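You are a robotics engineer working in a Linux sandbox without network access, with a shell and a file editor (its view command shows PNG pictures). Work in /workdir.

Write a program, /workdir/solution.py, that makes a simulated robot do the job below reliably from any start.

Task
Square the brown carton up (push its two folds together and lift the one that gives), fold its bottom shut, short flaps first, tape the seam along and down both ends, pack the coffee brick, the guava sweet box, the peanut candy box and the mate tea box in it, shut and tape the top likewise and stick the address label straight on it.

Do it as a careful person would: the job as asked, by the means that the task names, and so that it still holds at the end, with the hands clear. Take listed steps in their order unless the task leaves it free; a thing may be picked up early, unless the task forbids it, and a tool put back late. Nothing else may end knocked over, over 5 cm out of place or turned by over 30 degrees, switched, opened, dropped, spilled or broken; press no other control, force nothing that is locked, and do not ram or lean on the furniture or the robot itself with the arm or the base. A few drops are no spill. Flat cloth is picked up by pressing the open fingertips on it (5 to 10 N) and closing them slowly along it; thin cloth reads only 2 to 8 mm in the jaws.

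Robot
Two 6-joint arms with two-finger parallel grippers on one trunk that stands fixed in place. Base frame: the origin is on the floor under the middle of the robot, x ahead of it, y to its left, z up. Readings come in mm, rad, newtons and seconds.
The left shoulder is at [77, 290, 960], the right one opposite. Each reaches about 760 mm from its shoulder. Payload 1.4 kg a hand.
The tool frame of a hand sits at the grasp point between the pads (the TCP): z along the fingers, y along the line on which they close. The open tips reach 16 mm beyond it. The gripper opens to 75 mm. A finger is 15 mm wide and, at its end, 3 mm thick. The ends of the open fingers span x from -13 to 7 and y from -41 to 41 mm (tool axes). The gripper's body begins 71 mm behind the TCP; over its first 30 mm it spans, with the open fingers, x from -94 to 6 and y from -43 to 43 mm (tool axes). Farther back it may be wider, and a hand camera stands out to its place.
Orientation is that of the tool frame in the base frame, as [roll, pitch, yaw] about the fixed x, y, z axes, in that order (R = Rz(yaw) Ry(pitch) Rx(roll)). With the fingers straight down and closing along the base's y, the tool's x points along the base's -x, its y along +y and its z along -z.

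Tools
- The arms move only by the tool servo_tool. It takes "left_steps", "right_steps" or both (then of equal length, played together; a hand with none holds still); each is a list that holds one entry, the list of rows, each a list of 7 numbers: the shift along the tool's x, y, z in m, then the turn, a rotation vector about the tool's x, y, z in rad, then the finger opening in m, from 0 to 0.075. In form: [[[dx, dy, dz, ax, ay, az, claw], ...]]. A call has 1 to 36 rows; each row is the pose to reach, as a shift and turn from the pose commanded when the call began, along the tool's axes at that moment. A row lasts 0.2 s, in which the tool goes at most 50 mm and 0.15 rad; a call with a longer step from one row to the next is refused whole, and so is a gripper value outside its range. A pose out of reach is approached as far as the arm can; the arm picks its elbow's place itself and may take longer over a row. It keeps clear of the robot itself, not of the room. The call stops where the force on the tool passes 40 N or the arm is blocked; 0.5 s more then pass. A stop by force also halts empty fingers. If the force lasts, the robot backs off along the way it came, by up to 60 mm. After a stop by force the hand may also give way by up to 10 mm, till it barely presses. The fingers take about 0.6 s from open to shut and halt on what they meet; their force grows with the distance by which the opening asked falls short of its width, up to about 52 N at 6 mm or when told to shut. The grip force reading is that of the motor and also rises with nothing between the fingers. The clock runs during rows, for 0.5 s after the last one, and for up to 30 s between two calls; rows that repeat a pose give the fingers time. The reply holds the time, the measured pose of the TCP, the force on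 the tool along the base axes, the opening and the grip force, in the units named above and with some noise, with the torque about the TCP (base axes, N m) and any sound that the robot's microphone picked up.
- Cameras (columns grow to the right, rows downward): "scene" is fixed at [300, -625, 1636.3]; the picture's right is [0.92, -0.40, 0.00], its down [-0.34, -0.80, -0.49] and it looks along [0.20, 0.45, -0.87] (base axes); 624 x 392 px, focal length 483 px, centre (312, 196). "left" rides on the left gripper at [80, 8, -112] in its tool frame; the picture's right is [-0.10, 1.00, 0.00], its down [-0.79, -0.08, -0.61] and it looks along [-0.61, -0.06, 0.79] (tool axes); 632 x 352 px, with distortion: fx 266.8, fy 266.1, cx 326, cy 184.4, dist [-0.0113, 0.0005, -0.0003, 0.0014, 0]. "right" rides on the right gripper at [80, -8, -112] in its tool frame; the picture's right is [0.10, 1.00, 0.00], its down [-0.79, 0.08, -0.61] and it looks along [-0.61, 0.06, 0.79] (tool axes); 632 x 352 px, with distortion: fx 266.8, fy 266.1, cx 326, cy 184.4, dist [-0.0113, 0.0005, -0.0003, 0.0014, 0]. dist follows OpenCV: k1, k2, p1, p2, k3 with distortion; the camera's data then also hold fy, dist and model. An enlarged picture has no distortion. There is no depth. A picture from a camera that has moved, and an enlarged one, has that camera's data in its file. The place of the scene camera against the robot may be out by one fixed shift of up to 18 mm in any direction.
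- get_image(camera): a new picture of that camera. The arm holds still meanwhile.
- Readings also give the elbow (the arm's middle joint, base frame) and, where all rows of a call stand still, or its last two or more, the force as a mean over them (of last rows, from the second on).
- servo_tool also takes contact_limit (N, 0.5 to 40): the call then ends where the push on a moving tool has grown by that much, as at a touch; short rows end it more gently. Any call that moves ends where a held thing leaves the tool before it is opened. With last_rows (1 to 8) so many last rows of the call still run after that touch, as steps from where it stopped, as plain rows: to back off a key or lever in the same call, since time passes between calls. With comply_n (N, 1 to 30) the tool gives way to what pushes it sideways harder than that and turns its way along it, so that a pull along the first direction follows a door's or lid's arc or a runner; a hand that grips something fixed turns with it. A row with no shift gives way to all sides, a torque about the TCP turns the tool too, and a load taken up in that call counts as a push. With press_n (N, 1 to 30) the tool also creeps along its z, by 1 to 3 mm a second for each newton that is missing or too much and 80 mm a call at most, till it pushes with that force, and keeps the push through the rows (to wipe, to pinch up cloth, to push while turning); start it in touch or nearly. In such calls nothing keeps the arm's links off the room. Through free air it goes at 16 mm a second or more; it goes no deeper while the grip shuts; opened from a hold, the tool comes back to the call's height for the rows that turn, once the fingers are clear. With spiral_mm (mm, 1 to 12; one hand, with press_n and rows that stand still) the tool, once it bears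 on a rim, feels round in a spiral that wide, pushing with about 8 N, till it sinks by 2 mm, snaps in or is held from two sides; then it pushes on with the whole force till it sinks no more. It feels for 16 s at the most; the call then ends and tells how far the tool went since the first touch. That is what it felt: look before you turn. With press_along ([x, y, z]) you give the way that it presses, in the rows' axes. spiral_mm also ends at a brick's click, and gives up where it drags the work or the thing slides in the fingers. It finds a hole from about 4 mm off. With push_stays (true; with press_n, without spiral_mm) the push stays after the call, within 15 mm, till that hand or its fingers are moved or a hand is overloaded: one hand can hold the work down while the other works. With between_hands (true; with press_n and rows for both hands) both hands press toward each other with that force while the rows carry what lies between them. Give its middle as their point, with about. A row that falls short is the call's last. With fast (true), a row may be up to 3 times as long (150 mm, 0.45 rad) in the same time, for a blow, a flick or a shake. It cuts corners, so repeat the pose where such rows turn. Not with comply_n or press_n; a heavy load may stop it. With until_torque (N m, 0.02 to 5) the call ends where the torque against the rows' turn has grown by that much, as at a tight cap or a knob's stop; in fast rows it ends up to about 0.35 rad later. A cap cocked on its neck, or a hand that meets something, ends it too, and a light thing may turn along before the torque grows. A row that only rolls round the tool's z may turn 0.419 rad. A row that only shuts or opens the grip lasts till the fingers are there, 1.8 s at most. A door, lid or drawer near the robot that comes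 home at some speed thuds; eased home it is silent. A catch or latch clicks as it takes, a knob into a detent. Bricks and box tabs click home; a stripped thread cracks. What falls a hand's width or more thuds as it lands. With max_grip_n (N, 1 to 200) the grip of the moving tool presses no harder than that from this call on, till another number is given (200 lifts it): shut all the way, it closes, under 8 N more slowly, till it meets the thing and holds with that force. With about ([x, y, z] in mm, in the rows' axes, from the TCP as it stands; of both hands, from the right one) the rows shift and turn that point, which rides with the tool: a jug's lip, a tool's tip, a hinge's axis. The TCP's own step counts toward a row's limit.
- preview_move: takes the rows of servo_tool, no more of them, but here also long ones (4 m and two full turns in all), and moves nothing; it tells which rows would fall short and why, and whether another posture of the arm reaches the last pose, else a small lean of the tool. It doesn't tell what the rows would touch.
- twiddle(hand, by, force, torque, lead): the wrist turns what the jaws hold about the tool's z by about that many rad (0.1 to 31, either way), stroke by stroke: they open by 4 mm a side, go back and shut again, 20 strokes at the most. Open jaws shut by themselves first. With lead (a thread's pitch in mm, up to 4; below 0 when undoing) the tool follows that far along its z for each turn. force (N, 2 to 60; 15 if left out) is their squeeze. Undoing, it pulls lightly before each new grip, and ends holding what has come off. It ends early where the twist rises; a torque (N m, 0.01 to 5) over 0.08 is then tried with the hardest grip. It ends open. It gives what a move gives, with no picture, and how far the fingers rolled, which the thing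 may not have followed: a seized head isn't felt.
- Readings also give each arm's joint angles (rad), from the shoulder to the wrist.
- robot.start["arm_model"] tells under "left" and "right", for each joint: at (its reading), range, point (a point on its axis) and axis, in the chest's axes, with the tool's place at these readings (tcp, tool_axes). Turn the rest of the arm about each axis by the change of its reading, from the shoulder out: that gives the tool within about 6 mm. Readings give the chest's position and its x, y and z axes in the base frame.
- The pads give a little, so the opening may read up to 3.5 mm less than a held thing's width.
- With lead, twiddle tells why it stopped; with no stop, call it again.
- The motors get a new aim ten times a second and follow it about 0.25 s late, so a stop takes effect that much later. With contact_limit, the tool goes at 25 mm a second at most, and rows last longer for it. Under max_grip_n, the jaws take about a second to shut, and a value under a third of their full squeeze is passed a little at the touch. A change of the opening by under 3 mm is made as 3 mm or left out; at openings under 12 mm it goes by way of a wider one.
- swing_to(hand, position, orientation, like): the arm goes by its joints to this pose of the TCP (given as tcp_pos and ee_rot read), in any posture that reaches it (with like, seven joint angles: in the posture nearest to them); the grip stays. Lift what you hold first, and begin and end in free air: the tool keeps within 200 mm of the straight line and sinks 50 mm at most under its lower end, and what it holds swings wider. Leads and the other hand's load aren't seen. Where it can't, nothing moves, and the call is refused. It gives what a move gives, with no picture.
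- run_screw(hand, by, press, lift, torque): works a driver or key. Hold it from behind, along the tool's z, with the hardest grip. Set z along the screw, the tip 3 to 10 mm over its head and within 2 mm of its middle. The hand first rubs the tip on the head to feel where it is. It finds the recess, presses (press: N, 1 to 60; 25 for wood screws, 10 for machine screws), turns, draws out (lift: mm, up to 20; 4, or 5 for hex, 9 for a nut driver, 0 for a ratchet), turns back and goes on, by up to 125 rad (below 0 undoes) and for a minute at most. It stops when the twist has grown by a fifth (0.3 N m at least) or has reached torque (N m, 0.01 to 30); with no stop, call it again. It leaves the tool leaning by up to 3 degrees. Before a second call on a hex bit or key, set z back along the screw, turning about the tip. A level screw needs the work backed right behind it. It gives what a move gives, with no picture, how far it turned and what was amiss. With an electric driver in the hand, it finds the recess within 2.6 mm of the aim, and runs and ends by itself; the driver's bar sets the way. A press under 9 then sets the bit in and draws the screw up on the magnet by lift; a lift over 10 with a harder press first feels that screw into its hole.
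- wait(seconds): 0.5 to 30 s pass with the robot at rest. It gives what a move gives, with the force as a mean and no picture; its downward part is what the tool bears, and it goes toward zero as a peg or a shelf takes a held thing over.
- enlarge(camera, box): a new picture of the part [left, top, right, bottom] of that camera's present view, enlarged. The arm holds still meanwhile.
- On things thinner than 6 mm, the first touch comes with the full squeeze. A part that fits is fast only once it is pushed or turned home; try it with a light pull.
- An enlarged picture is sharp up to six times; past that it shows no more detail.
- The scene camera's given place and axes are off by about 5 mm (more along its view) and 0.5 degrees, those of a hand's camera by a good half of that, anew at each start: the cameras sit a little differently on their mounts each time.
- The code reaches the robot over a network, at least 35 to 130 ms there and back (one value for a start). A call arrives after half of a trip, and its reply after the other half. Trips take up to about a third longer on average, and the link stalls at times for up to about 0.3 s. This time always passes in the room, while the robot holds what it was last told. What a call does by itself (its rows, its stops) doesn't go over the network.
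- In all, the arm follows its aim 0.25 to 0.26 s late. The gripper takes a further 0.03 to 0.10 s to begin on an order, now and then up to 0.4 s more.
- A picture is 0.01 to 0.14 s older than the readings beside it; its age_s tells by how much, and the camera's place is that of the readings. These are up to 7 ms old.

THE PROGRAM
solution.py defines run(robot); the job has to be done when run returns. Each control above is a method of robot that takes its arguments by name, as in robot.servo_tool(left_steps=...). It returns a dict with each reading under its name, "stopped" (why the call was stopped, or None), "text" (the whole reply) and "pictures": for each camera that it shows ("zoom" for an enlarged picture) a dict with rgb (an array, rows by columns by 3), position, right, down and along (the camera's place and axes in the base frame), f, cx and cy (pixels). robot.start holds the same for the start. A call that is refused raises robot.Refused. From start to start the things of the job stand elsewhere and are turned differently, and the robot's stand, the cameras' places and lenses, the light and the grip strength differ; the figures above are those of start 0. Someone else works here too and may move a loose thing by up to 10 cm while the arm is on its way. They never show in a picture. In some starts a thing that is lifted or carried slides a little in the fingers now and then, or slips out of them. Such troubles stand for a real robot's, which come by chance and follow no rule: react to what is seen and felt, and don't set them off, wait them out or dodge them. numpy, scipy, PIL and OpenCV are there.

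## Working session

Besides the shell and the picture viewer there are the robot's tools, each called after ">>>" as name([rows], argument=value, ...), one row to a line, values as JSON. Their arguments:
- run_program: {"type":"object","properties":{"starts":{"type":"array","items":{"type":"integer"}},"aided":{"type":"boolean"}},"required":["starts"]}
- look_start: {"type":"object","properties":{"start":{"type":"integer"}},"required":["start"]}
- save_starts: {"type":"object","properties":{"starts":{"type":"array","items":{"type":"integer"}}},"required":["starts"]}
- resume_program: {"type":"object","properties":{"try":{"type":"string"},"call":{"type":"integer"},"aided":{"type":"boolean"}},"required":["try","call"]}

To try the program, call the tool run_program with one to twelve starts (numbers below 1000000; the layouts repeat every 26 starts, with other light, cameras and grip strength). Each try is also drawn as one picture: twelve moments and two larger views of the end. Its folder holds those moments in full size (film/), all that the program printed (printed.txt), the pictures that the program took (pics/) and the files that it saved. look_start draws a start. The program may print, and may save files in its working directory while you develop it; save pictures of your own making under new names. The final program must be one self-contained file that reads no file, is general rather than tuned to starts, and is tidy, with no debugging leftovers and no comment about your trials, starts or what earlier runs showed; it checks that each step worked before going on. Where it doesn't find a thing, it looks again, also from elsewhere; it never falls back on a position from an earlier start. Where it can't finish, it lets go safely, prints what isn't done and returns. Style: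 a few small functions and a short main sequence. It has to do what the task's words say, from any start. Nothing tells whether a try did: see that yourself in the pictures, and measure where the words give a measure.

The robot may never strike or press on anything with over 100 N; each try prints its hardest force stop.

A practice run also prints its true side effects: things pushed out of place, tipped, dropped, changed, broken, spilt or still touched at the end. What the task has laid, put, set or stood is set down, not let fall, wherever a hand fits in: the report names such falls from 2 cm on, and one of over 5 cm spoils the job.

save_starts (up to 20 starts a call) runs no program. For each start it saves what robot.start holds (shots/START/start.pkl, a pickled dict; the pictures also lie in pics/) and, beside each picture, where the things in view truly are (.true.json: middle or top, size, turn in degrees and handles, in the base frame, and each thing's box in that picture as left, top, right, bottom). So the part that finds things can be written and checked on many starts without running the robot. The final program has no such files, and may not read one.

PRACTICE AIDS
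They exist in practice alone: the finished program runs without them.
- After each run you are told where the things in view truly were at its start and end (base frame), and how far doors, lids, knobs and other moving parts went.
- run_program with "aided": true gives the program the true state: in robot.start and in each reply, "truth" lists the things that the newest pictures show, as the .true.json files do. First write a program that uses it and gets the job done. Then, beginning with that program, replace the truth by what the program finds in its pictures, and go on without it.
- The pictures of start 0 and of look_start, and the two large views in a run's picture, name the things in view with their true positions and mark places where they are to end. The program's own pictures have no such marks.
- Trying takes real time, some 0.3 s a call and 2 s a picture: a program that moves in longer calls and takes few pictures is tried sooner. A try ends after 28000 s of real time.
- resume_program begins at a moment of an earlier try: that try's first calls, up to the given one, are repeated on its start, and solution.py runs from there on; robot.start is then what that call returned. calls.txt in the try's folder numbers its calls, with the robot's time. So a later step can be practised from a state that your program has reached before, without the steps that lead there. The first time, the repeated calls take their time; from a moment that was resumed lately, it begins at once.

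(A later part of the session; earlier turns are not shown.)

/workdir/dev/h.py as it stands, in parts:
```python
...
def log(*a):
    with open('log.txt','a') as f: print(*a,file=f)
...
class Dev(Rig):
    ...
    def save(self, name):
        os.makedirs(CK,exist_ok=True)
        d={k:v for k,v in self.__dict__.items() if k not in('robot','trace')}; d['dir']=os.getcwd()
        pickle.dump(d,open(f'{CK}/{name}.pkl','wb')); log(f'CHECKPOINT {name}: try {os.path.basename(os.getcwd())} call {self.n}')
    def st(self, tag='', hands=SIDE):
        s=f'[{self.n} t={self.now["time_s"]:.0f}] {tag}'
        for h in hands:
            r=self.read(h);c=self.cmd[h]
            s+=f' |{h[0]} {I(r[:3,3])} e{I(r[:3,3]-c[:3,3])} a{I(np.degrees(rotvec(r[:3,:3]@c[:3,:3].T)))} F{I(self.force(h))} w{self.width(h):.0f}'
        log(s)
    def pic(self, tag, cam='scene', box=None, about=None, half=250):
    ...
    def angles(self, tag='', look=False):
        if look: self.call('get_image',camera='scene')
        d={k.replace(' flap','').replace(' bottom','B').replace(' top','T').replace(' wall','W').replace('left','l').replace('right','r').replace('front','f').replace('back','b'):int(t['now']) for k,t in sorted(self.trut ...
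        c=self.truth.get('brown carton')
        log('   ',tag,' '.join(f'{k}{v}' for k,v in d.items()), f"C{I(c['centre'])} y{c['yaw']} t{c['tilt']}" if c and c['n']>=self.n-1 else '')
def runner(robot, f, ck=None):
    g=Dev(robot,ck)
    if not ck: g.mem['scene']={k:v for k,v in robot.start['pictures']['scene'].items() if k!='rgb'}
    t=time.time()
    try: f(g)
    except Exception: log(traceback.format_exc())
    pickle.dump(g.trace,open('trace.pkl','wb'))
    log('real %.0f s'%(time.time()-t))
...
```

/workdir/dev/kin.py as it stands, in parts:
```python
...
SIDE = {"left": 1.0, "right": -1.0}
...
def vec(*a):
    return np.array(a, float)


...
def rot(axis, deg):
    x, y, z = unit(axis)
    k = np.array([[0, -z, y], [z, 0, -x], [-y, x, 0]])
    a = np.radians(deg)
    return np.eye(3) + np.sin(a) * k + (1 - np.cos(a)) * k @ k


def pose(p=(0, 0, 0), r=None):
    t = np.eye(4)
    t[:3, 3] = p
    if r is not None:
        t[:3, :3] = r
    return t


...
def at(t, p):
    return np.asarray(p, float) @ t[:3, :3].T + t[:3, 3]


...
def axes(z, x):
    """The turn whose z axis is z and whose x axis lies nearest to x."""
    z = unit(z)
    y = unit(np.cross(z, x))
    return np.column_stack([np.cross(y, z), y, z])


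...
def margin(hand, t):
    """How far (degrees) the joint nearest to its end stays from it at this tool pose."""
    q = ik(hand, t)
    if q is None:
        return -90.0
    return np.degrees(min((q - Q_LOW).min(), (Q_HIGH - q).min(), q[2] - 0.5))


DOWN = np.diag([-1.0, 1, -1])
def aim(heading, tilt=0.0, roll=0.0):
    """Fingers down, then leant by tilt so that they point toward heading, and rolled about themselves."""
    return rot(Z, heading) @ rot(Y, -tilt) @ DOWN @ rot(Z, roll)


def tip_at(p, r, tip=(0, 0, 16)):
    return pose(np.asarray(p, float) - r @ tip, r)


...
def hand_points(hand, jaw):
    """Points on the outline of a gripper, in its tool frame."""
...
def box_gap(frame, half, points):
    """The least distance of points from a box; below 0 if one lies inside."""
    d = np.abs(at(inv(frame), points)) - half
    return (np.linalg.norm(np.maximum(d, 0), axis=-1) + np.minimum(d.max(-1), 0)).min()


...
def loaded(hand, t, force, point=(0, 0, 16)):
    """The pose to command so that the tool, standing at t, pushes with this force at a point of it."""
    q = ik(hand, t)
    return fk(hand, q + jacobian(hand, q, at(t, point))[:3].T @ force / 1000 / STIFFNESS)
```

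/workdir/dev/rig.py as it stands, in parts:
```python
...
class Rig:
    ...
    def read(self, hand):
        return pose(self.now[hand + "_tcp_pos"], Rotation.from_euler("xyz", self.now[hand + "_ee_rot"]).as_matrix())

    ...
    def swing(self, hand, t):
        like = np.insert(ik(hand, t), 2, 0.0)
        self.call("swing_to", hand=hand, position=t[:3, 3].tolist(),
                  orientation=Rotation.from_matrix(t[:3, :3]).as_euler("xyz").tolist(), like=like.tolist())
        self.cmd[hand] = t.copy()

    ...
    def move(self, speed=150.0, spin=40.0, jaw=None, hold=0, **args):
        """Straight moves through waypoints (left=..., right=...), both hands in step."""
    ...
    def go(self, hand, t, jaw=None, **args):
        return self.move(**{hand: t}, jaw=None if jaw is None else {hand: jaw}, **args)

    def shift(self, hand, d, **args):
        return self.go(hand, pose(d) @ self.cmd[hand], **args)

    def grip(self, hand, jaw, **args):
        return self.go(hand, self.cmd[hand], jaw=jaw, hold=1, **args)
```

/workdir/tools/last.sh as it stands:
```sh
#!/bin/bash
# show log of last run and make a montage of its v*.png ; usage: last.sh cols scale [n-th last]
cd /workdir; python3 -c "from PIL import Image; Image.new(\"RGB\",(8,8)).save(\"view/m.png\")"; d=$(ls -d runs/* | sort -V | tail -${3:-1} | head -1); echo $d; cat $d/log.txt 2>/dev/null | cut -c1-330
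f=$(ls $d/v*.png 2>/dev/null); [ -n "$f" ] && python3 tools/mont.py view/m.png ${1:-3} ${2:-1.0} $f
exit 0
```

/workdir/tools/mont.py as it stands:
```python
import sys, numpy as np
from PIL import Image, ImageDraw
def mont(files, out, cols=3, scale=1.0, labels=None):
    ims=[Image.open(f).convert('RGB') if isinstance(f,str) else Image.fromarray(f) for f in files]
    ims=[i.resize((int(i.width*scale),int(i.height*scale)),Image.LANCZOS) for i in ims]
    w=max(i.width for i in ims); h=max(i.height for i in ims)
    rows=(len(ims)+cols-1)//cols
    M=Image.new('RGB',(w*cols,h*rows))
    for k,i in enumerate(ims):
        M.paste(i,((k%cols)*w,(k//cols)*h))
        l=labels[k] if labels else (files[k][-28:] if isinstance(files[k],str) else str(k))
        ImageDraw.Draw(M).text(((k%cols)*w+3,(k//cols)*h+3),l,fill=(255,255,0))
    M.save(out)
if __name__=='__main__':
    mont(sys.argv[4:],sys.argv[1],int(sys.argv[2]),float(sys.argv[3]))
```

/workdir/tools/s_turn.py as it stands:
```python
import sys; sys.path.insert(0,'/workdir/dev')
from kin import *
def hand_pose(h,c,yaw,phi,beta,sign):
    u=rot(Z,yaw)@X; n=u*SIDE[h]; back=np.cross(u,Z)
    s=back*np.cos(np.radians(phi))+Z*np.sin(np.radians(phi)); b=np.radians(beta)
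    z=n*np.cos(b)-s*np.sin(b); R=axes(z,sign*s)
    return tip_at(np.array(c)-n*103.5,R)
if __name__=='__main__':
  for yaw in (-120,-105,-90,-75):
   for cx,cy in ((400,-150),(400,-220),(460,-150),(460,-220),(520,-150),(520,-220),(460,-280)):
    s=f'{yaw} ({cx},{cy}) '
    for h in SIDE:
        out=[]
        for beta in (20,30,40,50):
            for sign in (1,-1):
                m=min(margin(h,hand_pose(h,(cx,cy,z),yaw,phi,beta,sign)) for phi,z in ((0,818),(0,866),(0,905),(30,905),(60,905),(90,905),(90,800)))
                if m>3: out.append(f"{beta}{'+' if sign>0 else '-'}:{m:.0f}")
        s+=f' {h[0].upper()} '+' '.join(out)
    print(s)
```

```bash
cd /workdir && cat runs/027_start17/log.txt | cut -c1-200; python3 - <<'E'
import pickle,sys
sys.path.insert(0,'dev')
from kin import *
d=pickle.load(open('ck/sq2.pkl','rb'))
print(d['mem'].keys(), d['mem']['C'], d['jaw'])
for k,t in d['truth'].items(): print(k,{a:b for a,b in t.items() if a in('centre','yaw','pivot','now','n','top','axis')})
E
```

```text
[30 t=42]  |l (468,-57,755) e(2,2,2) a(0,-1,-1) F(-4,5,2) w0 |r (440,-425,756) e(-1,-10,2) a(-2,-1,1) F(1,-11,9) w10
[31 t=44]  |l (467,-59,756) e(-1,17,-6) a(4,0,0) F(-4,10,2) w0 |r (441,-424,759) e(3,-23,-14) a(-7,-2,3) F(-3,-7,-1) w10
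[249.5   0.6   9. ]
[35 t=48] 25 |l (466,-60,756) e(-1,21,-9) a(5,0,0) F(5,9,6) w0 |r (445,-410,814) e(3,-25,-14) a(-6,-3,3) F(2,-14,2) w9
     bW155 fB0 fT0 lB0 lT0 lW24 rB0 rT0 rW24 C(461,-164,742) y-94.0 t0
[37 t=50] 40 |l (467,-58,756) e(-1,15,-4) a(4,0,0) F(4,7,6) w0 |r (443,-387,850) e(0,-17,-6) a(-4,-2,2) F(0,-11,5) w10
     bB0 bT0 bW139 fB0 fT0 lB0 lT0 lW40 rB0 rT0 rW40 C(461,-164,742) y-94.0 t0
[39 t=51] 55 |l (467,-58,756) e(-1,13,-3) a(3,0,0) F(-4,9,3) w0 |r (445,-355,879) e(-2,-9,0) a(-2,-1,1) F(3,-9,8) w10
     bB0 bT0 bW121 fB0 lB0 lT0 lW58 rB0 rW58 C(460,-164,742) y-94.0 t0
[41 t=53] 70 |l (467,-58,755) e(-1,11,-2) a(2,0,0) F(-3,8,4) w0 |r (448,-317,896) e(-2,-2,2) a(0,0,0) F(2,-4,7) w10
     bB0 bT0 bW105 fB0 lB0 lT0 lW75 rB0 rW75 C(460,-165,743) y-94.0 t1
[43 t=54] 80 |l (467,-58,755) e(0,10,-1) a(2,0,0) F(-1,6,5) w0 |r (450,-292,902) e(-3,0,2) a(1,0,0) F(3,-4,5) w10
     bB0 bT0 bW94 fB0 lB0 lT0 lW85 rB0 rW85 C(460,-165,743) y-94.0 t1
[45 t=56] 90 |l (467,-58,756) e(-1,10,-1) a(2,0,0) F(5,4,6) w0 |r (452,-267,903) e(-2,1,1) a(1,1,1) F(1,-1,3) w10
     bB0 bT0 bW84 fB0 lB0 lT0 lW95 rB0 rT0 rW95 C(460,-165,743) y-94.0 t1
CHECKPOINT sq2: try 027_start17 call 47
     bB0 bT0 bW85 fB0 lB0 rB0 rT0 rW94 C(461,-165,742) y-94.0 t0
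[51 t=61] 100 |r (453,-246,900) e(-2,6,4) a(3,0,1) F(3,-1,5) w10
     bB0 bT0 bW77 fB0 lB0 lW102 rB0 rT0 rW102 C(461,-164,742) y-94.0 t0
[53 t=62] 110 |r (455,-224,894) e(-2,5,6) a(2,0,1) F(1,0,2) w10
     bB0 bT0 bW69 fB0 lB0 lW110 rB0 rT0 rW110 C(461,-163,742) y-94.0 t0
[55 t=63] 120 |r (457,-202,882) e(-1,5,6) a(2,0,0) F(-2,0,4) w10
     bB0 bT0 bW58 fB0 lB0 lW121 rB0 rT0 rW121 C(461,-162,742) y-94.0 t0
[57 t=65] 130 |r (456,-186,865) e(-3,1,3) a(1,0,1) F(0,-1,2) w10
     bB0 bT0 bW50 fB0 lB0 lT0 lW129 rB0 rT0 rW129 C(461,-161,742) y-94.0 t0
     bB0 bT0 bW92 fB0 lB0 lW87 rB0 rT0 rW87 
    free bB0 bT0 bW105 fB0 lB0 lW74 rB0 rT0 rW74 
    free bB0 bT0 bW105 fB0 lB0 lW74 rB0 rT0 rW74 
CHECKPOINT sq3: try 027_start17 call 67
real 48 s
dict_keys(['scene', 'C', 'z0', 'Rr', 'skip']) [[-6.97564737e-02  9.97564050e-01  0.00000000e+00  4.59000000e+02]
 [-9.97564050e-01 -6.97564737e-02  0.00000000e+00 -1.59000000e+02]
 [ 0.00000000e+00  0.00000000e+00  1.00000000e+00  7.40000000e+02]
 [ 0.00000000e+00  0.00000000e+00  0.00000000e+00  1.00000000e+00]] {'left': 0, 'right': 9}
brown carton {'centre': [460.0, -165.0, 743.0], 'yaw': -94.0, 'n': 47}
coffee brick {'centre': [372.0, 210.0, 764.0], 'yaw': -85.0, 'n': 47}
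inside {'top': [416.0, -163.0, 820.0], 'yaw': -94.0, 'n': 47}
guava sweet box {'centre': [378.0, 110.0, 761.0], 'yaw': -90.0, 'n': 47}
peanut candy box {'centre': [458.0, 214.0, 763.0], 'yaw': -88.0, 'n': 47}
mate tea box {'centre': [464.0, 115.0, 764.0], 'yaw': -84.0, 'n': 47}
address label {'centre': [576.0, 105.0, 815.0], 'yaw': -91.0, 'n': 47}
pantry tray {'centre': [418.0, 162.0, 746.0], 'yaw': -87.0, 'n': 17}
left bottom flap {'centre': [383.0, -52.0, 822.0], 'axis': [0.01, 0.08, 1.0], 'pivot': [421.0, -54.0, 822.0], 'now': 0.0, 'n': 47}
front bottom flap {'centre': [372.0, -159.0, 743.0], 'axis': [0.07, 1.0, 0.02], 'pivot': [410.0, -162.0, 743.0], 'now': -0.0, 'n': 47}
label feeder {'centre': [609.0, 105.0, 777.0], 'yaw': -91.0, 'n': 18}
left wall {'centre': [468.0, -58.0, 822.0], 'axis': [-1.0, 0.07, 0.0], 'pivot': [468.0, -53.0, 897.0], 'now': 95.6, 'n': 47}
back bottom flap {'centre': [373.0, -147.0, 897.0], 'axis': [-0.07, -1.0, -0.02], 'pivot': [411.0, -150.0, 897.0], 'now': 0.0, 'n': 47}
right bottom flap {'centre': [369.0, -255.0, 818.0], 'axis': [-0.01, -0.08, -1.0], 'pivot': [407.0, -257.0, 818.0], 'now': 0.0, 'n': 47}
left top flap {'centre': [553.0, -64.0, 822.0], 'axis': [-0.01, -0.08, -1.0], 'pivot': [515.0, -61.0, 822.0], 'now': 0.0, 'n': 47}
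back wall {'centre': [461.0, -153.0, 897.0], 'axis': [-1.0, 0.07, 0.0], 'pivot': [454.0, -253.0, 893.0], 'now': 84.4, 'n': 47}
red tape gun {'centre': [483.0, -600.0, 769.0], 'yaw': -7.0, 'n': 27}
right wall {'centre': [453.0, -261.0, 819.0], 'axis': [-1.0, 0.07, 0.0], 'pivot': [453.0, -265.0, 743.0], 'now': 95.6, 'n': 47}
right top flap {'centre': [538.0, -267.0, 818.0], 'axis': [0.01, 0.08, 1.0], 'pivot': [500.0, -264.0, 818.0], 'now': 0.0, 'n': 47}
back top flap {'centre': [550.0, -159.0, 897.0], 'axis': [0.07, 1.0, 0.02], 'pivot': [512.0, -157.0, 897.0], 'now': 0.0, 'n': 45}
front top flap {'centre': [549.0, -170.0, 742.0], 'axis': [-0.07, -1.0, 0.0], 'pivot': [511.0, -168.0, 742.0], 'now': 0.1, 'n': 37}
```

```bash
cd /workdir && cat > solution.py <<'E'
import sys; sys.path.insert(0,'/workdir/dev')
from h import *
def main(g):
    C=g.mem['C']; ex=C[:3,0]; g.mem['skip']=['label feeder']; yaw=-94
    Rr=aim(yaw+180,25,90); J=9; up=vec(0,np.sign(Rr[2,1])*(J/2+3.5),16); Lr=g.read('left')
    B=at(C,(99.5,0,4))
    def way(a): return ex*np.cos(np.radians(a))+Z*np.sin(np.radians(a))
    g.go('left',[pose(-ex*12+Z*60)@Lr,pose(-ex*40+Z*110)@Lr]); g.go('left',tip_at((350,220,960),DOWN))
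    def arc(a,f,e): return loaded('right',tip_at(B+150*way(a),Rr,up),-way(a)*f-ex*e,up)
    g.go('right',[arc(a,7,2) for a in (100,110,120,130)],speed=50); g.angles(look=True)
    for a in (137,143):
        g.go('right',arc(a,6,3),speed=50); g.st(a,['right']); g.angles(look=True)
    g.pic('s',about=at(C,(0,0,70)))
    g.go('right',[arc(a,4,0) for a in range(140,95,-10)],speed=50); g.angles(look=True)
    g.shift('right',Z*40+ex*30,speed=50); g.angles('free',look=True)
    g.go('right',tip_at((380,-420,950),DOWN),jaw=60)
    g.pic('s',about=at(C,(0,0,70))); g.angles(); g.save('sq3')
def run(robot): runner(robot,main,'sq2')
E
python3 tools/dry.py 17 sq2
```

```text
dry ok, sim time 16
```

>>> resume_program(try="027_start17", call=47, aided=true)

```text
start 17: the program ran to its end; ended at 73 s after 15 calls; force stops 0; side effects: none; picture: runs/033_start17/film.png
truly, at the start (base frame, mm): brown carton middle [487.0, -77.0, 742.0], turned -91.0 degrees; coffee brick middle [372.0, 210.0, 764.0], turned -85.0 degrees; brown carton inside top [442.0, -76.0, 818.0], turned -91.0 degrees; guava sweet box middle [378.0, 110.0, 761.0], turned -90.0 degrees; peanut candy box middle [458.0, 214.0, 763.0], turned -88.0 degrees; mate tea box middle [464.0, 115.0, 764.0], turned -84.0 degrees; address label middle [576.0, 105.0, 815.0], turned -91.0 degrees; pantry tray middle [418.0, 162.0, 746.0], turned -87.0 degrees; brown carton left bottom flap middle [403.0, -50.0, 748.0], turned to 0.0 degrees (shut 90.0, open 0.0); brown carton front bottom flap middle [398.0, -75.0, 742.0], turned to 0.0 degrees (shut 90.0, open 0.0); label feeder middle [609.0, 105.0, 777.0], turned -91.0 degrees; brown carton left wall middle [487.0, -52.0, 748.0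], turned to 2.0 degrees (shut 90.0, open 0.0); brown carton back bottom flap middle [395.0, -225.0, 751.0], turned to 0.0 degrees (shut 90.0, open 0.0); brown carton right bottom flap middle [398.0, -250.0, 744.0], turned to -0.0 degrees (shut 90.0, open 0.0); brown carton left top flap middle [572.0, -54.0, 748.0], turned to 0.0 degrees (shut 90.0, open 0.0); brown carton back wall middle [484.0, -227.0, 751.0], turned to 178.0 degrees (shut 90.0, open 0.0)
truly, at the end (base frame, mm): brown carton middle [460.0, -146.0, 742.0], turned -95.0 degrees; coffee brick middle [372.0, 210.0, 764.0], turned -85.0 degrees; guava sweet box middle [378.0, 110.0, 761.0], turned -90.0 degrees; peanut candy box middle [458.0, 214.0, 763.0], turned -88.0 degrees; mate tea box middle [464.0, 115.0, 764.0], turned -84.0 degrees; address label middle [576.0, 105.0, 815.0], turned -91.0 degrees; brown carton right bottom flap middle [366.0, -247.0, 818.0], turned to 0.0 degrees (shut 90.0, open 0.0); brown carton right wall middle [451.0, -253.0, 818.0], turned to 85.3 degrees (shut 90.0, open 0.0); pantry tray middle [418.0, 162.0, 746.0], turned -87.0 degrees; brown carton right top flap middle [536.0, -260.0, 818.0], turned to 0.0 degrees (shut 90.0, open 0.0); brown carton back bottom flap middle [370.0, -151.0, 895.0], turned to 0.0 degrees (shut 90.0, open 0.0); brown carton back wall middle [459.0, -158.0, 895.0], turned to 94.7 degrees (shut 90.0, open 0.0); red tape gun middle [483.0, -600.0, 769.0], turned -7.0 degrees; brown carton left bottom flap middle [382.0, -44.0, 819.0], turned to 0.0 degrees (shut 90.0, open 0.0); brown carton back top flap middle [547.0, -165.0, 895.0], turned to 0.0 degrees (shut 90.0, open 0.0); brown carton left wall middle [467.0, -50.0, 819.0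], turned to 85.3 degrees (shut 90.0, open 0.0)
truly, parts that move: brown carton left bottom flap turns from 90 (shut) to 0 (open) degrees: 0 at the start, 0 to 0 on the way, 0 at the end; brown carton front bottom flap turns from 90 (shut) to 0 (open) degrees: 0 at the start, 0 to 0 on the way, 0 at the end; brown carton left wall turns from 90 (shut) to 0 (open) degrees: 2 at the start, 2 to 135 on the way, 85.3 at the end; brown carton back bottom flap turns from 90 (shut) to 0 (open) degrees: 0 at the start, 0 to 0 on the way, 0 at the end; brown carton right bottom flap turns from 90 (shut) to 0 (open) degrees: -0 at the start, -0 to -0 on the way, 0 at the end; brown carton left top flap turns from 90 (shut) to 0 (open) degrees: 0 at the start, 0 to 0 on the way, 0 at the end; brown carton back wall turns from 90 (shut) to 0 (open) degrees: 178 at the start, 45 to 178 on the way, 94.7 at the end; brown carton right wall turns from 90 (shut) to 0 (open) degrees: 95.6 at the start, 85.3 to 135 on the way, 85.3 at the end
```

```bash
cd /workdir && tools/last.sh 2 1.0
```

```text
runs/033_start17
     bB0 bT0 bW48 fB0 lB0 lW131 rB0 rT0 rW131 C(461,-164,742) y-94.0 t0
[52 t=64] 137 |r (456,-169,860) e(-2,2,9) a(1,1,0) F(-1,-5,10) w10
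     bB0 bT0 bW45 fB0 lB0 lW135 rB0 rT0 rW135 C(460,-160,742) y-94.0 t0
[54 t=65] 143 |r (454,-156,858) e(-5,5,18) a(3,1,0) F(0,-9,23) w10
     bB0 bT0 bW45 fB0 lB0 lW135 rB0 rT0 rW135 C(458,-147,742) y-95.0 t0
     bB0 bT0 bW85 fB0 fT0 lB0 lW94 rB0 rT0 rW94 C(460,-146,742) y-95.0 t0
    free bB0 bT0 bW94 fB0 fT0 lW85 rB0 rT0 rW85 C(460,-146,742) y-95.0 t0
     bB0 bT0 bW94 lB0 lW85 rB0 rT0 rW85 C(460,-146,742) y-95.0 t0
CHECKPOINT sq3: try 033_start17 call 62
real 24 s
```

View /workdir/view/m.png

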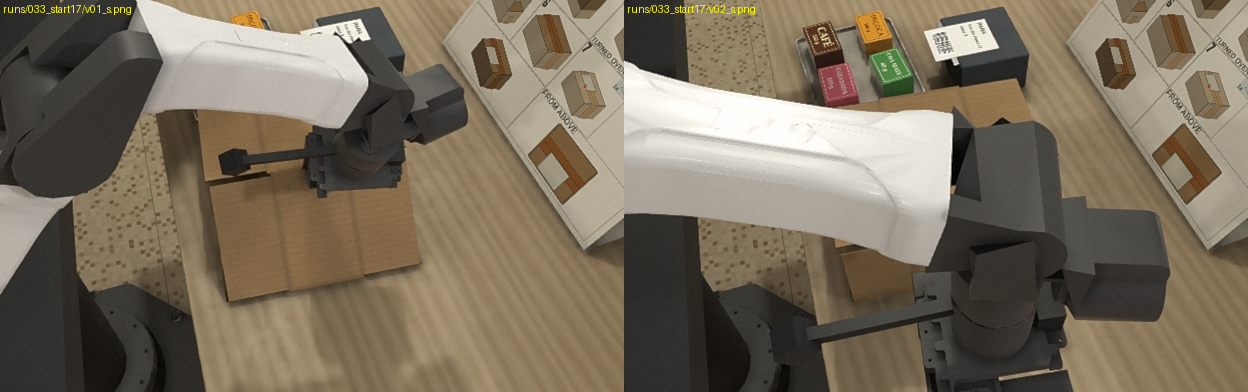

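```bash
cd /workdir
cat > dev/turn.py <<'E'
from h import *
def palm(hand, way):
    """Tool pose in the frame of the carton's middle (x along it, z up) for a hand that presses on an end wall."""
    start, tilt, sign = way
    n, s = X * SIDE[hand], rot(X, -start) @ -Y
    return tip_at(-n * 103.5, axes(n * np.cos(np.radians(tilt)) - s * np.sin(np.radians(tilt)), sign * s))
def turn_path(K, goal, yaw):
    mid = pose((*goal[:2], 905), rot(Z, yaw))
    return [K, pose((*K[:2, 3], 900), K[:3, :3])] + [mid @ pose(r=rot(X, -a)) for a in range(0, 91, 15)] + [pose(goal, rot(Z, yaw) @ rot(X, -90))]
def turn(g, K, goal, yaw, jaw=55, F=7):
    path = turn_path(K, goal, yaw); grips = {}
    for h in SIDE:
        ways = [(p, b, s) for p in range(0, 50, 5) for b in (20, 25, 30, 35, 40) for s in (1, -1)]
        m = [min(margin(h, T @ palm(h, w)) for T in path) for w in ways]; w = ways[int(np.argmax(m))]; log('>>', h, w, round(max(m))); grips[h] = palm(h, w)
    def both(Ts, f=0, gap=0): return {h: [loaded(h, T @ pose(-X * SIDE[h] * gap) @ grips[h], T[:3, 0] * SIDE[h] * f) for T in Ts] for h in SIDE}
    for h in SIDE: g.swing(h, both([pose(Z * 90) @ K], 0, 45)[h][0])
    g.move(**both([K], 0, 25), jaw=dict(left=jaw, right=jaw)); g.move(**both([K], F), speed=25); g.st('squeeze'); g.angles(look=True)
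    g.move(**both(path[1:2], F), speed=80); g.st('lift'); g.angles(look=True)
    g.move(**both(path[2:-1], F), speed=80, spin=30); g.st('turned'); g.pic('turned', about=goal); g.angles()
    g.move(**both([pose(Z * 8) @ path[-1], pose(-Z * 3) @ path[-1]], F), speed=40); g.st('down'); g.angles(look=True)
    g.move(**both(path[-1:], 0, 30), speed=40); g.angles('free', look=True)
    return both
E
cat > solution.py <<'E'
import sys; sys.path.insert(0,'/workdir/dev')
from turn import *
def main(g):
    c=g.truth['brown carton']; K=pose((*c['centre'][:2],818),rot(Z,c['yaw']))@pose((6,0,0)); g.mem['skip']=[]
    both=turn(g,K,vec(460,-190,866),-104)
    g.move(left=tip_at((330,150,980),DOWN),right=tip_at((300,-450,980),DOWN))
    g.pic('s',about=(460,-190,850)); g.angles(); g.save('up0')
def run(robot): runner(robot,main,'sq3')
E
python3 tools/dry.py 17 sq3
```

```text
>> left (10, 30, 1) 7
>> right (10, 30, 1) 12
!! near 65 left mate tea box -9
!! near 66 left mate tea box -8
!! near 68 left mate tea box 4
!! near 74 left label feeder 5
!! reach left [11.  7.  2. -2. -4. -5. -5. -4. -4. -3. -1.  0.  2.  3.  5.  6.]
!! reach right [ 8.  3. -0. -3. -5. -7. -7. -7. -7. -6. -4. -2. -0.  2.  5.  8.]
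dry ok, sim time 21
```

```bash
cd /workdir && python3 - <<'E'
s=open('dev/turn.py').read()
s=s.replace("m = [min(margin(h, T @ palm(h, w)) for T in path) for w in ways];","m = [min(min(margin(h, T @ palm(h, w)) for T in path), clear(g, h, [K @ pose(-X * SIDE[h] * d) @ palm(h, w) for d in (0, 25)], jaw)) for w in ways];")
s=s.replace("def turn(g","""def clear(g, h, Ts, jaw):
    P = np.vstack([at(T, hand_points(h, jaw)) for T in Ts])
    return min(box_gap(pose(t['centre'], rot(Z, t['yaw'])), np.array(t['size']) / 2, P) for k, t in g.truth.items() if 'size' in t and 'centre' in t and k != 'brown carton')
def turn(g""")
s=s.replace("jaw=55","jaw=45").replace("for h in SIDE: g.swing(h, both","g.jaw.update(left=jaw, right=jaw)\n    for h in SIDE: g.swing(h, both")
open('dev/turn.py','w').write(s)
E
cat > solution.py <<'E'
import sys; sys.path.insert(0,'/workdir/dev')
from turn import *
def main(g):
    c=g.truth['brown carton']; K=pose((*c['centre'][:2],818),rot(Z,c['yaw']))@pose((6,0,0)); g.mem['skip']=[]
    g.grip('left',45)
    both=turn(g,K,vec(450,-190,866),-102)
    g.move(left=pose((-20,60,40))@g.cmd['left'],right=pose((-20,-60,40))@g.cmd['right'])
    g.swing('left',tip_at((330,150,980),DOWN)); g.swing('right',tip_at((300,-480,980),DOWN))
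    g.pic('s',about=(460,-190,850)); g.angles(); g.save('up0')
def run(robot): runner(robot,main,'sq3')
E
python3 tools/dry.py 17 sq3
```

```text
>> left (20, 20, -1) 8
>> right (10, 30, 1) 11
!! near 66 left address label 4
!! reach right [ 5. -1. -7.]
dry ok, sim time 24
```

```bash
cd /workdir && sed -i "s/right=pose((-20,-60,40))@g.cmd\['right'\]/right=pose((-50,-25,20))@g.cmd['right']/" solution.py && python3 tools/dry.py 17 sq3
```

```text
>> left (20, 20, -1) 8
>> right (10, 30, 1) 11
!! near 66 left address label 4
dry ok, sim time 24
```

>>> resume_program(try="033_start17", call=62, aided=true)

```text
start 17: the program ran to its end; ended at 97 s after 18 calls; force stops 0; side effects: none; picture: runs/034_start17/film.png
truly, at the start (base frame, mm): brown carton middle [487.0, -77.0, 742.0], turned -91.0 degrees; coffee brick middle [372.0, 210.0, 764.0], turned -85.0 degrees; brown carton inside top [442.0, -76.0, 818.0], turned -91.0 degrees; guava sweet box middle [378.0, 110.0, 761.0], turned -90.0 degrees; peanut candy box middle [458.0, 214.0, 763.0], turned -88.0 degrees; mate tea box middle [464.0, 115.0, 764.0], turned -84.0 degrees; address label middle [576.0, 105.0, 815.0], turned -91.0 degrees; pantry tray middle [418.0, 162.0, 746.0], turned -87.0 degrees; brown carton left bottom flap middle [403.0, -50.0, 748.0], turned to 0.0 degrees (shut 90.0, open 0.0); brown carton front bottom flap middle [398.0, -75.0, 742.0], turned to 0.0 degrees (shut 90.0, open 0.0); label feeder middle [609.0, 105.0, 777.0], turned -91.0 degrees; brown carton left wall middle [487.0, -52.0, 748.0], turned to 2.0 degrees (shut 90.0, open 0.0); brown carton back bottom flap middle [395.0, -225.0, 751.0], turned to 0.0 degrees (shut 90.0,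 open 0.0); brown carton right bottom flap middle [398.0, -250.0, 744.0], turned to -0.0 degrees (shut 90.0, open 0.0); brown carton left top flap middle [572.0, -54.0, 748.0], turned to 0.0 degrees (shut 90.0, open 0.0); brown carton back wall middle [484.0, -227.0, 751.0], turned to 178.0 degrees (shut 90.0, open 0.0)
truly, at the end (base frame, mm): brown carton middle [406.0, -191.0, 866.0], turned -81.0 degrees; coffee brick middle [372.0, 210.0, 764.0], turned -85.0 degrees; brown carton inside top [482.0, -179.0, 911.0], turned -81.0 degrees; guava sweet box middle [378.0, 110.0, 761.0], turned -90.0 degrees; peanut candy box middle [458.0, 214.0, 763.0], turned -88.0 degrees; mate tea box middle [464.0, 115.0, 764.0], turned -84.0 degrees; address label middle [576.0, 105.0, 815.0], turned -91.0 degrees; pantry tray middle [418.0, 162.0, 746.0], turned -87.0 degrees; brown carton right bottom flap middle [498.0, -301.0, 951.0], turned to 0.1 degrees (shut 90.0, open 0.0); brown carton left bottom flap middle [467.0, -101.0, 951.0], turned to 0.5 degrees (shut 90.0, open 0.0); brown carton right wall middle [498.0, -302.0, 866.0], turned to 73.0 degrees (shut 90.0, open 0.0); brown carton front bottom flap middle [406.0, -191.0, 955.0], turned to 0.0 degrees (shut 90.0, open 0.0); brown carton left wall middle [467.0, -100.0, 866.0], turned to 73.0 degrees (shut 90.0, open 0.0); red tape gun middle [483.0, -600.0, 769.0], turned -7.0 degrees; brown carton right top flap middle [498.0, -301.0, 782.0], turned to 0.0 degrees (shut 90.0, open 0.0); brown carton left top flap middle [467.0, -100.0, 782.0], turned to 0.0 degrees (shut 90.0, open 0.0)
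truly, parts that move: brown carton left bottom flap turns from 90 (shut) to 0 (open) degrees: 0 at the start, 0 to 0.5 on the way, 0.5 at the end; brown carton front bottom flap turns from 90 (shut) to 0 (open) degrees: 0 at the start, 0 to 0 on the way, 0 at the end; brown carton left wall turns from 90 (shut) to 0 (open) degrees: 2 at the start, 2 to 135 on the way, 73 at the end; brown carton back bottom flap turns from 90 (shut) to 0 (open) degrees: 0 at the start, 0 to 0 on the way, -0 at the end; brown carton right bottom flap turns from 90 (shut) to 0 (open) degrees: -0 at the start, -0 to 0.1 on the way, 0.1 at the end; brown carton left top flap turns from 90 (shut) to 0 (open) degrees: 0 at the start, 0 to 0 on the way, 0 at the end; brown carton back wall turns from 90 (shut) to 0 (open) degrees: 178 at the start, 45 to 178 on the way, 107 at the end; brown carton right wall turns from 90 (shut) to 0 (open) degrees: 95.6 at the start, 73 to 135 on the way, 73 at the end
```

```bash
cd /workdir && tools/last.sh 2 1.0
```

```text
runs/034_start17
>> left (20, 20, -1) 8
>> right (10, 30, 1) 11
[67 t=82] squeeze |l (460,-37,826) e(4,5,2) a(0,-1,2) F(-2,8,2) w45 |r (438,-267,821) e(1,-4,1) a(0,0,0) F(-1,-7,2) w46
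     bB0 bT0 bW93 fB0 fT0 lB0 lW86 rB0 rT0 rW86 C(463,-151,742) y-95.0 t0
[69 t=84] lift |l (461,-36,902) e(6,5,-3) a(0,0,2) F(2,5,-2) w45 |r (439,-267,901) e(3,-3,-1) a(-1,-1,-1) F(1,-4,-2) w46
     bB0 bT0 bW93 fB0 lB0 lW86 rB0 rT0 rW86 C(425,-149,818) y-95.0 t36
[71 t=89] turned |l (476,-84,916) e(4,-2,0) a(0,-2,0) F(-5,1,0) w45 |r (430,-302,920) e(2,-1,3) a(0,-2,0) F(-2,1,2) w46
     bB0 bW107 fB0 fT0 lB0 lT0 lW73 rB0 rT0 rW73 C(406,-192,866) y-81.0 t90
[73 t=91] down |l (472,-82,876) e(0,0,2) a(0,0,0) F(-1,0,1) w45 |r (428,-301,879) e(0,0,4) a(0,0,0) F(-1,0,2) w46
     bW107 fB0 fT0 lB0 lT0 lW73 rB0 rT0 rW73 C(406,-191,866) y-81.0 t90
    free bW107 fB0 fT0 lB0 lT0 lW73 rB0 rT0 rW73 C(406,-191,866) y-81.0 t90
     fB0 lB0 lT0 lW73 rB0 rT0 rW73 C(406,-191,866) y-81.0 t90
CHECKPOINT up0: try 034_start17 call 80
real 26 s
```

View /workdir/view/m.png

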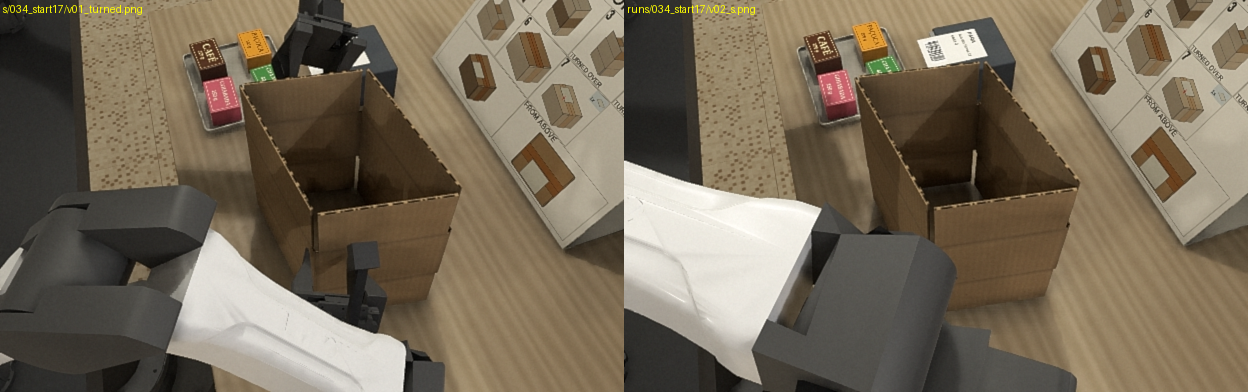

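```bash
cd /workdir && ls runs/034_start17/film runs/034_start17/pics; cat runs/034_start17/calls.txt | tail -19 | cut -c1-120
```

```text
runs/034_start17/film:
00_56s.png
01_63s.png
02_69s.png
03_74s.png
04_82s.png
05_82s.png
06_82s.png
07_84s.png
08_89s.png
09_91s.png
10_93s.png
11_97s.png

runs/034_start17/pics:
078_zoom.json
078_zoom.png
086_scene.json
086_scene.png
088_scene.json
088_scene.png
090_zoom.json
090_zoom.png
093_scene.json
093_scene.png
095_scene.json
095_scene.png
099_zoom.json
099_zoom.png
62 72.9 s enlarge
63 74.3 s servo_tool
64 76.3 s swing_to
65 77.8 s swing_to
66 79.3 s servo_tool
67 81.6 s servo_tool
68 81.7 s get_image
69 83.6 s servo_tool
70 83.7 s get_image
71 88.7 s servo_tool
72 88.8 s enlarge
73 90.7 s servo_tool
74 90.9 s get_image
75 92.5 s servo_tool
76 92.7 s get_image
77 93.9 s servo_tool
78 95.3 s swing_to
79 96.7 s swing_to
80 96.8 s enlarge
```

View /workdir/runs/034_start17/film.png

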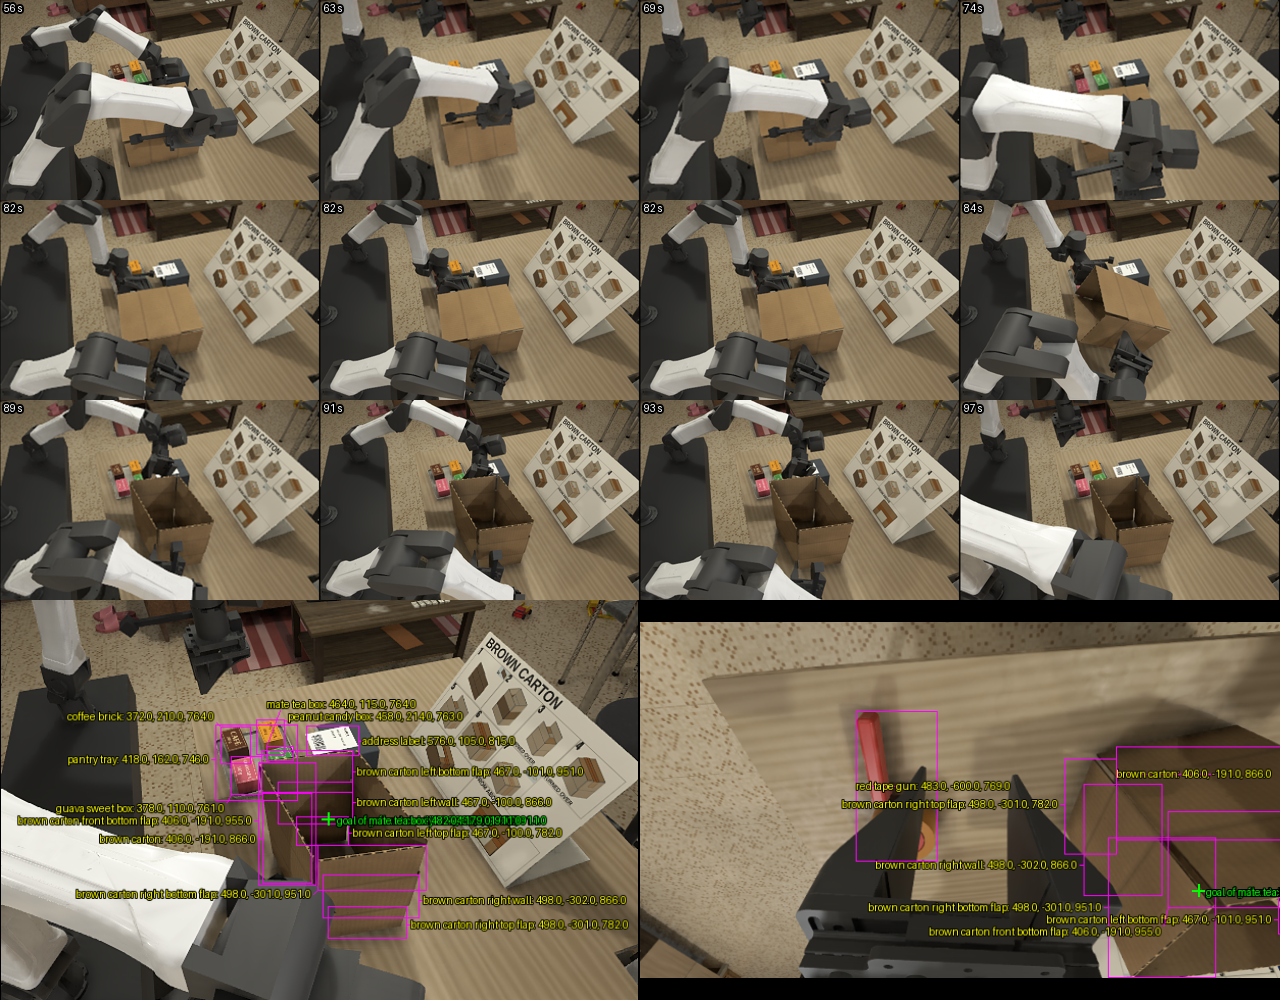

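```bash
cd /workdir
cat > /tmp/a.py <<'E'
import sys; sys.path.insert(0,'/workdir/tools')
from s_turn import *
def best(h,c,yaw,track,betas,p0s):
    out=[]
    for beta in betas:
        for sign in (1,-1):
            out.append(max((min(margin(h,hand_pose(h,(*c,z),yaw,phi+p0,beta,sign)) for phi,z in track),p0,beta,sign) for p0 in p0s))
    m=max(out); return f"b{m[2]}{'+' if m[3]>0 else '-'}@{m[1]}:{m[0]:.0f}"
T90=((0,818),(0,890),(45,905),(90,890),(90,866))
T180=((0,866),(0,895),(45,905),(90,905),(135,905),(180,880),(180,800))
for yaw in (-105,-90,-75,-60,-45):
   for c in ((400,-180),(400,-250),(450,-180),(450,-250),(450,-320),(500,-180),(500,-250)):
    print(yaw,c,'L90',best('left',c,yaw,T90,(20,30,40),range(0,50,5)),'L180',best('left',c,yaw,T180,(0.1,5,10,15,20),range(-120,30,10)),
      'Rpiv',best('right',c,yaw,((0,795),(0,905)),(35,45,55),range(20,110,10)))
E
python3 /tmp/a.py
```

```text
-105 (400, -180) L90 b20-@25:15 L180 b0.1-@10:8 Rpiv b45+@80:42
-105 (400, -250) L90 b20-@20:16 L180 b0.1-@10:15 Rpiv b55+@70:44
-105 (450, -180) L90 b30+@0:10 L180 b0.1-@20:6 Rpiv b45+@70:40
-105 (450, -250) L90 b20-@5:13 L180 b0.1-@-20:8 Rpiv b55+@70:47
-105 (450, -320) L90 b20+@0:-21 L180 b10+@-120:-14 Rpiv b55+@60:44
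-105 (500, -180) L90 b20+@0:0 L180 b10+@-80:-6 Rpiv b55-@70:39
-105 (500, -250) L90 b40+@45:-90 L180 b5-@-80:-34 Rpiv b55+@60:43
-90 (400, -180) L90 b40-@35:24 L180 b5-@20:-0 Rpiv b55+@60:44
-90 (400, -250) L90 b30-@35:26 L180 b0.1-@20:6 Rpiv b55+@60:41
-90 (450, -180) L90 b30-@35:22 L180 b0.1-@20:6 Rpiv b55+@60:45
-90 (450, -250) L90 b20-@35:24 L180 b0.1-@10:12 Rpiv b55+@60:41
-90 (450, -320) L90 b20-@25:25 L180 b0.1-@0:20 Rpiv b55+@50:37
-90 (500, -180) L90 b20-@30:20 L180 b0.1-@10:13 Rpiv b55+@60:46
-90 (500, -250) L90 b20-@20:21 L180 b0.1-@0:19 Rpiv b55+@60:40
-75 (400, -180) L90 b40-@40:33 L180 b20-@10:-8 Rpiv b55+@50:37
-75 (400, -250) L90 b40-@35:40 L180 b20-@10:3 Rpiv b55+@50:31
-75 (450, -180) L90 b40-@35:33 L180 b20-@10:-1 Rpiv b55+@50:37
-75 (450, -250) L90 b30-@40:35 L180 b20-@10:9 Rpiv b55+@50:30
-75 (450, -320) L90 b30-@30:36 L180 b10-@10:16 Rpiv b55+@30:22
-75 (500, -180) L90 b30-@40:28 L180 b5-@20:6 Rpiv b55+@50:38
-75 (500, -250) L90 b30-@35:33 L180 b15-@10:13 Rpiv b55+@40:30
-60 (400, -180) L90 b40-@40:46 L180 b20-@0:-11 Rpiv b55+@40:30
-60 (400, -250) L90 b40-@40:48 L180 b20-@0:-2 Rpiv b55+@30:15
-60 (450, -180) L90 b40-@40:43 L180 b20-@0:-6 Rpiv b55+@40:30
-60 (450, -250) L90 b40-@35:49 L180 b20-@0:6 Rpiv b55+@20:13
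-60 (450, -320) L90 b30-@45:55 L180 b20-@0:17 Rpiv b45-@30:-32
-60 (500, -180) L90 b40-@35:44 L180 b20-@10:1 Rpiv b55+@30:22
-60 (500, -250) L90 b30-@45:46 L180 b20-@0:11 Rpiv b55+@20:10
-45 (400, -180) L90 b30-@45:39 L180 b20-@-10:-15 Rpiv b55+@30:6
-45 (400, -250) L90 b30-@45:39 L180 b15-@-20:-2 Rpiv b55+@40:-18
-45 (450, -180) L90 b30-@45:44 L180 b20-@-10:-6 Rpiv b55+@30:-9
-45 (450, -250) L90 b30-@45:44 L180 b20-@-10:4 Rpiv b55-@20:-26
-45 (450, -320) L90 b20-@40:45 L180 b20-@-10:15 Rpiv b55-@30:-36
-45 (500, -180) L90 b30-@45:47 L180 b20-@-10:-1 Rpiv b55-@50:-46
-45 (500, -250) L90 b30-@45:49 L180 b20-@-10:11 Rpiv b55-@20:-32
```

```bash
cd /workdir && cat > tools/s_tape.py <<'E'
import sys; sys.path.insert(0,'/workdir/dev')
from kin import *
ROLLER=vec(141,-50,0)
def gun_pose(p,heading,gam):
    d=rot(Z,heading)@X; k=np.cross(Z,d)
    return pose(p,rot(k,-gam)@axes(k,-Z))@pose(-ROLLER)
def grip(rev,tilt,x): return pose((x,-17,-2),aim(180 if rev else 0,tilt))
def span(h,p,heading,G):
    gs=[g for g in range(-100,101,10) if margin(h,gun_pose(p,heading,g)@G)>5]
    return f'{gs[0]}..{gs[-1]}' if gs else '-'
if __name__=='__main__':
  T=gun_pose((0,0,0),0,30); print(at(T,(-153,-17,0)).round())
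  for name,G in (('rev0',grip(1,0,-45)),('rev-30',grip(1,-30,-60)),('rev30',grip(1,30,-45)),('nat40',grip(0,40,-60))):
   print(name)
   for heading in (60,90,120,150,180,210):
    s=f' {heading:3d} '
    for c in ((450,-200),(500,-150),(420,-120)):
      for H in (921,849):
        d=rot(Z,heading)@X; P=vec(*c,H)
        s+=f"| {span('right',P-d*116-Z*50,heading,G)} {span('right',P+Z*12,heading,G)} {span('right',P+d*116-Z*50,heading,G)} "
      s+='|'
    print(s)
E
python3 tools/s_tape.py
```

```text
[-176.    0.  238.]
rev0
  60 | -100..20 -100..50 -60..50 | -80..0 -100..30 -60..30 || -100..30 -100..60 -30..50 | -100..10 -90..40 -30..40 || -100..20 -40..50 -10..50 | -100..0 -40..30 -10..30 |
  90 | -70..60 -100..70 -100..50 | -40..30 -90..50 -100..20 || -90..60 -100..70 -100..50 | -60..30 -100..50 -100..30 || -80..50 -100..60 -100..50 | -50..20 -100..40 -100..30 |
 120 | -60..100 -80..90 -70..50 | -40..100 -60..80 -50..30 || -70..100 -90..100 -90..60 | -50..100 -70..90 -60..40 || -60..90 -90..80 -90..50 | -40..80 -70..60 -70..30 |
 150 | -60..40 -60..100 -40..80 | -50..40 -50..100 -10..60 || -70..20 -80..100 -50..100 | -50..30 -60..100 -40..100 || -60..80 -70..100 -60..70 | -40..60 -50..100 -20..40 |
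 180 | - - -100..-80 | - -100..-100 -100..-70 || - - -100..-90 | - - -100..-80 || - - -40..-40 | - - - |
 210 | - - - | - - - || - - - | - - - || - - - | - - -100..-90 |
rev-30
  60 | -50..70 -20..60 -10..60 | -50..60 -30..50 -10..50 || -40..70 -10..70 0..70 | -40..50 -20..60 0..60 || -20..50 0..60 0..60 | -30..30 -10..50 0..50 |
  90 | -90..90 -70..80 -40..70 | -80..80 -70..80 -50..60 || -90..90 -80..80 -20..70 | -90..80 -80..80 -30..70 || -70..80 -50..80 -20..70 | -70..80 -60..70 -30..60 |
 120 | -80..30 -90..70 -90..80 | -70..40 -80..70 -90..80 || -80..30 -90..90 -90..90 | -80..40 -90..90 -90..90 || -80..70 -90..90 -80..80 | -80..70 -90..90 -80..80 |
 150 | -70..0 -70..10 -80..40 | -60..0 -60..20 -70..50 || -80..-10 -80..0 -80..40 | -70..0 -70..10 -70..50 || -70..10 -80..20 -80..70 | -60..10 -70..40 -80..70 |
 180 | -70..-20 -70..-30 -30..-20 | -70..-20 -60..-20 -30..0 || -80..-30 -70..-20 -60..0 | -70..-20 -60..-10 -40..10 || -70..-20 -70..-10 -60..10 | -60..-10 -60..0 -40..20 |
 210 | - - - | - - - || - - - | - - - || - - -100..-90 | - -100..-100 -100..-70 |
rev30
  60 | - -100..-60 -100..-50 | - -100..-80 -100..-60 || -100..-90 -100..-50 -60..-40 | -100..-100 -100..-60 -60..-40 || -100..-100 -100..100 -90..-50 | - -100..100 -80..-60 |
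  90 | - -100..-60 -100..-80 | - - -100..-100 || - -100..-40 -100..-50 | - -100..-90 -100..-70 || - -100..-60 -100..-60 | - -100..-100 -100..-80 |
 120 | 90..100 - - | 100..100 - - || 70..100 -100..-80 - | 90..100 - - || - - - | - - - |
 150 | 50..100 70..100 - | 50..100 90..100 - || 30..60 -100..100 - | 40..40 70..100 - || 60..100 80..100 - | 70..100 - - |
 180 | - 70..100 -100..100 | - 70..100 -100..100 || - 50..100 -100..100 | - 50..100 -100..100 || - 60..100 -100..-90 | - -100..100 -100..-80 |
 210 | - - - | - - - || - - - | - - - || - 80..100 100..100 | - 90..100 -100..100 |
nat40
  60 | - - 60..60 | - - - || - - 50..70 | - - 50..60 || -20..-20 0..60 0..60 | -30..-20 -10..20 -10..50 |
  90 | - - - | - - - || - 80..80 - | - 80..80 - || - 80..80 - | - - - |
 120 | -80..-80 - - | - - - || -80..-80 -90..-90 - | - - - || -80..-80 - - | - - - |
 150 | -70..-50 -70..-70 - | -60..-50 - - || -70..-60 -80..-70 -80..-80 | -70..-60 -70..-70 - || -70..-70 -80..-80 - | - - - |
 180 | -80..-20 -70..-20 -100..-10 | -70..-20 -60..-10 -100..10 || -80..-30 -70..-20 -60..0 | -70..-20 -70..-10 -50..10 || -70..-10 -70..-10 -50..10 | -70..-10 -60..0 -40..20 |
 210 | -70..-60 - - | -80..-40 - - || -70..-50 - - | -70..-40 -70..-50 - || -80..-40 - - | -80..-30 -80..-40 -100..-30 |
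```

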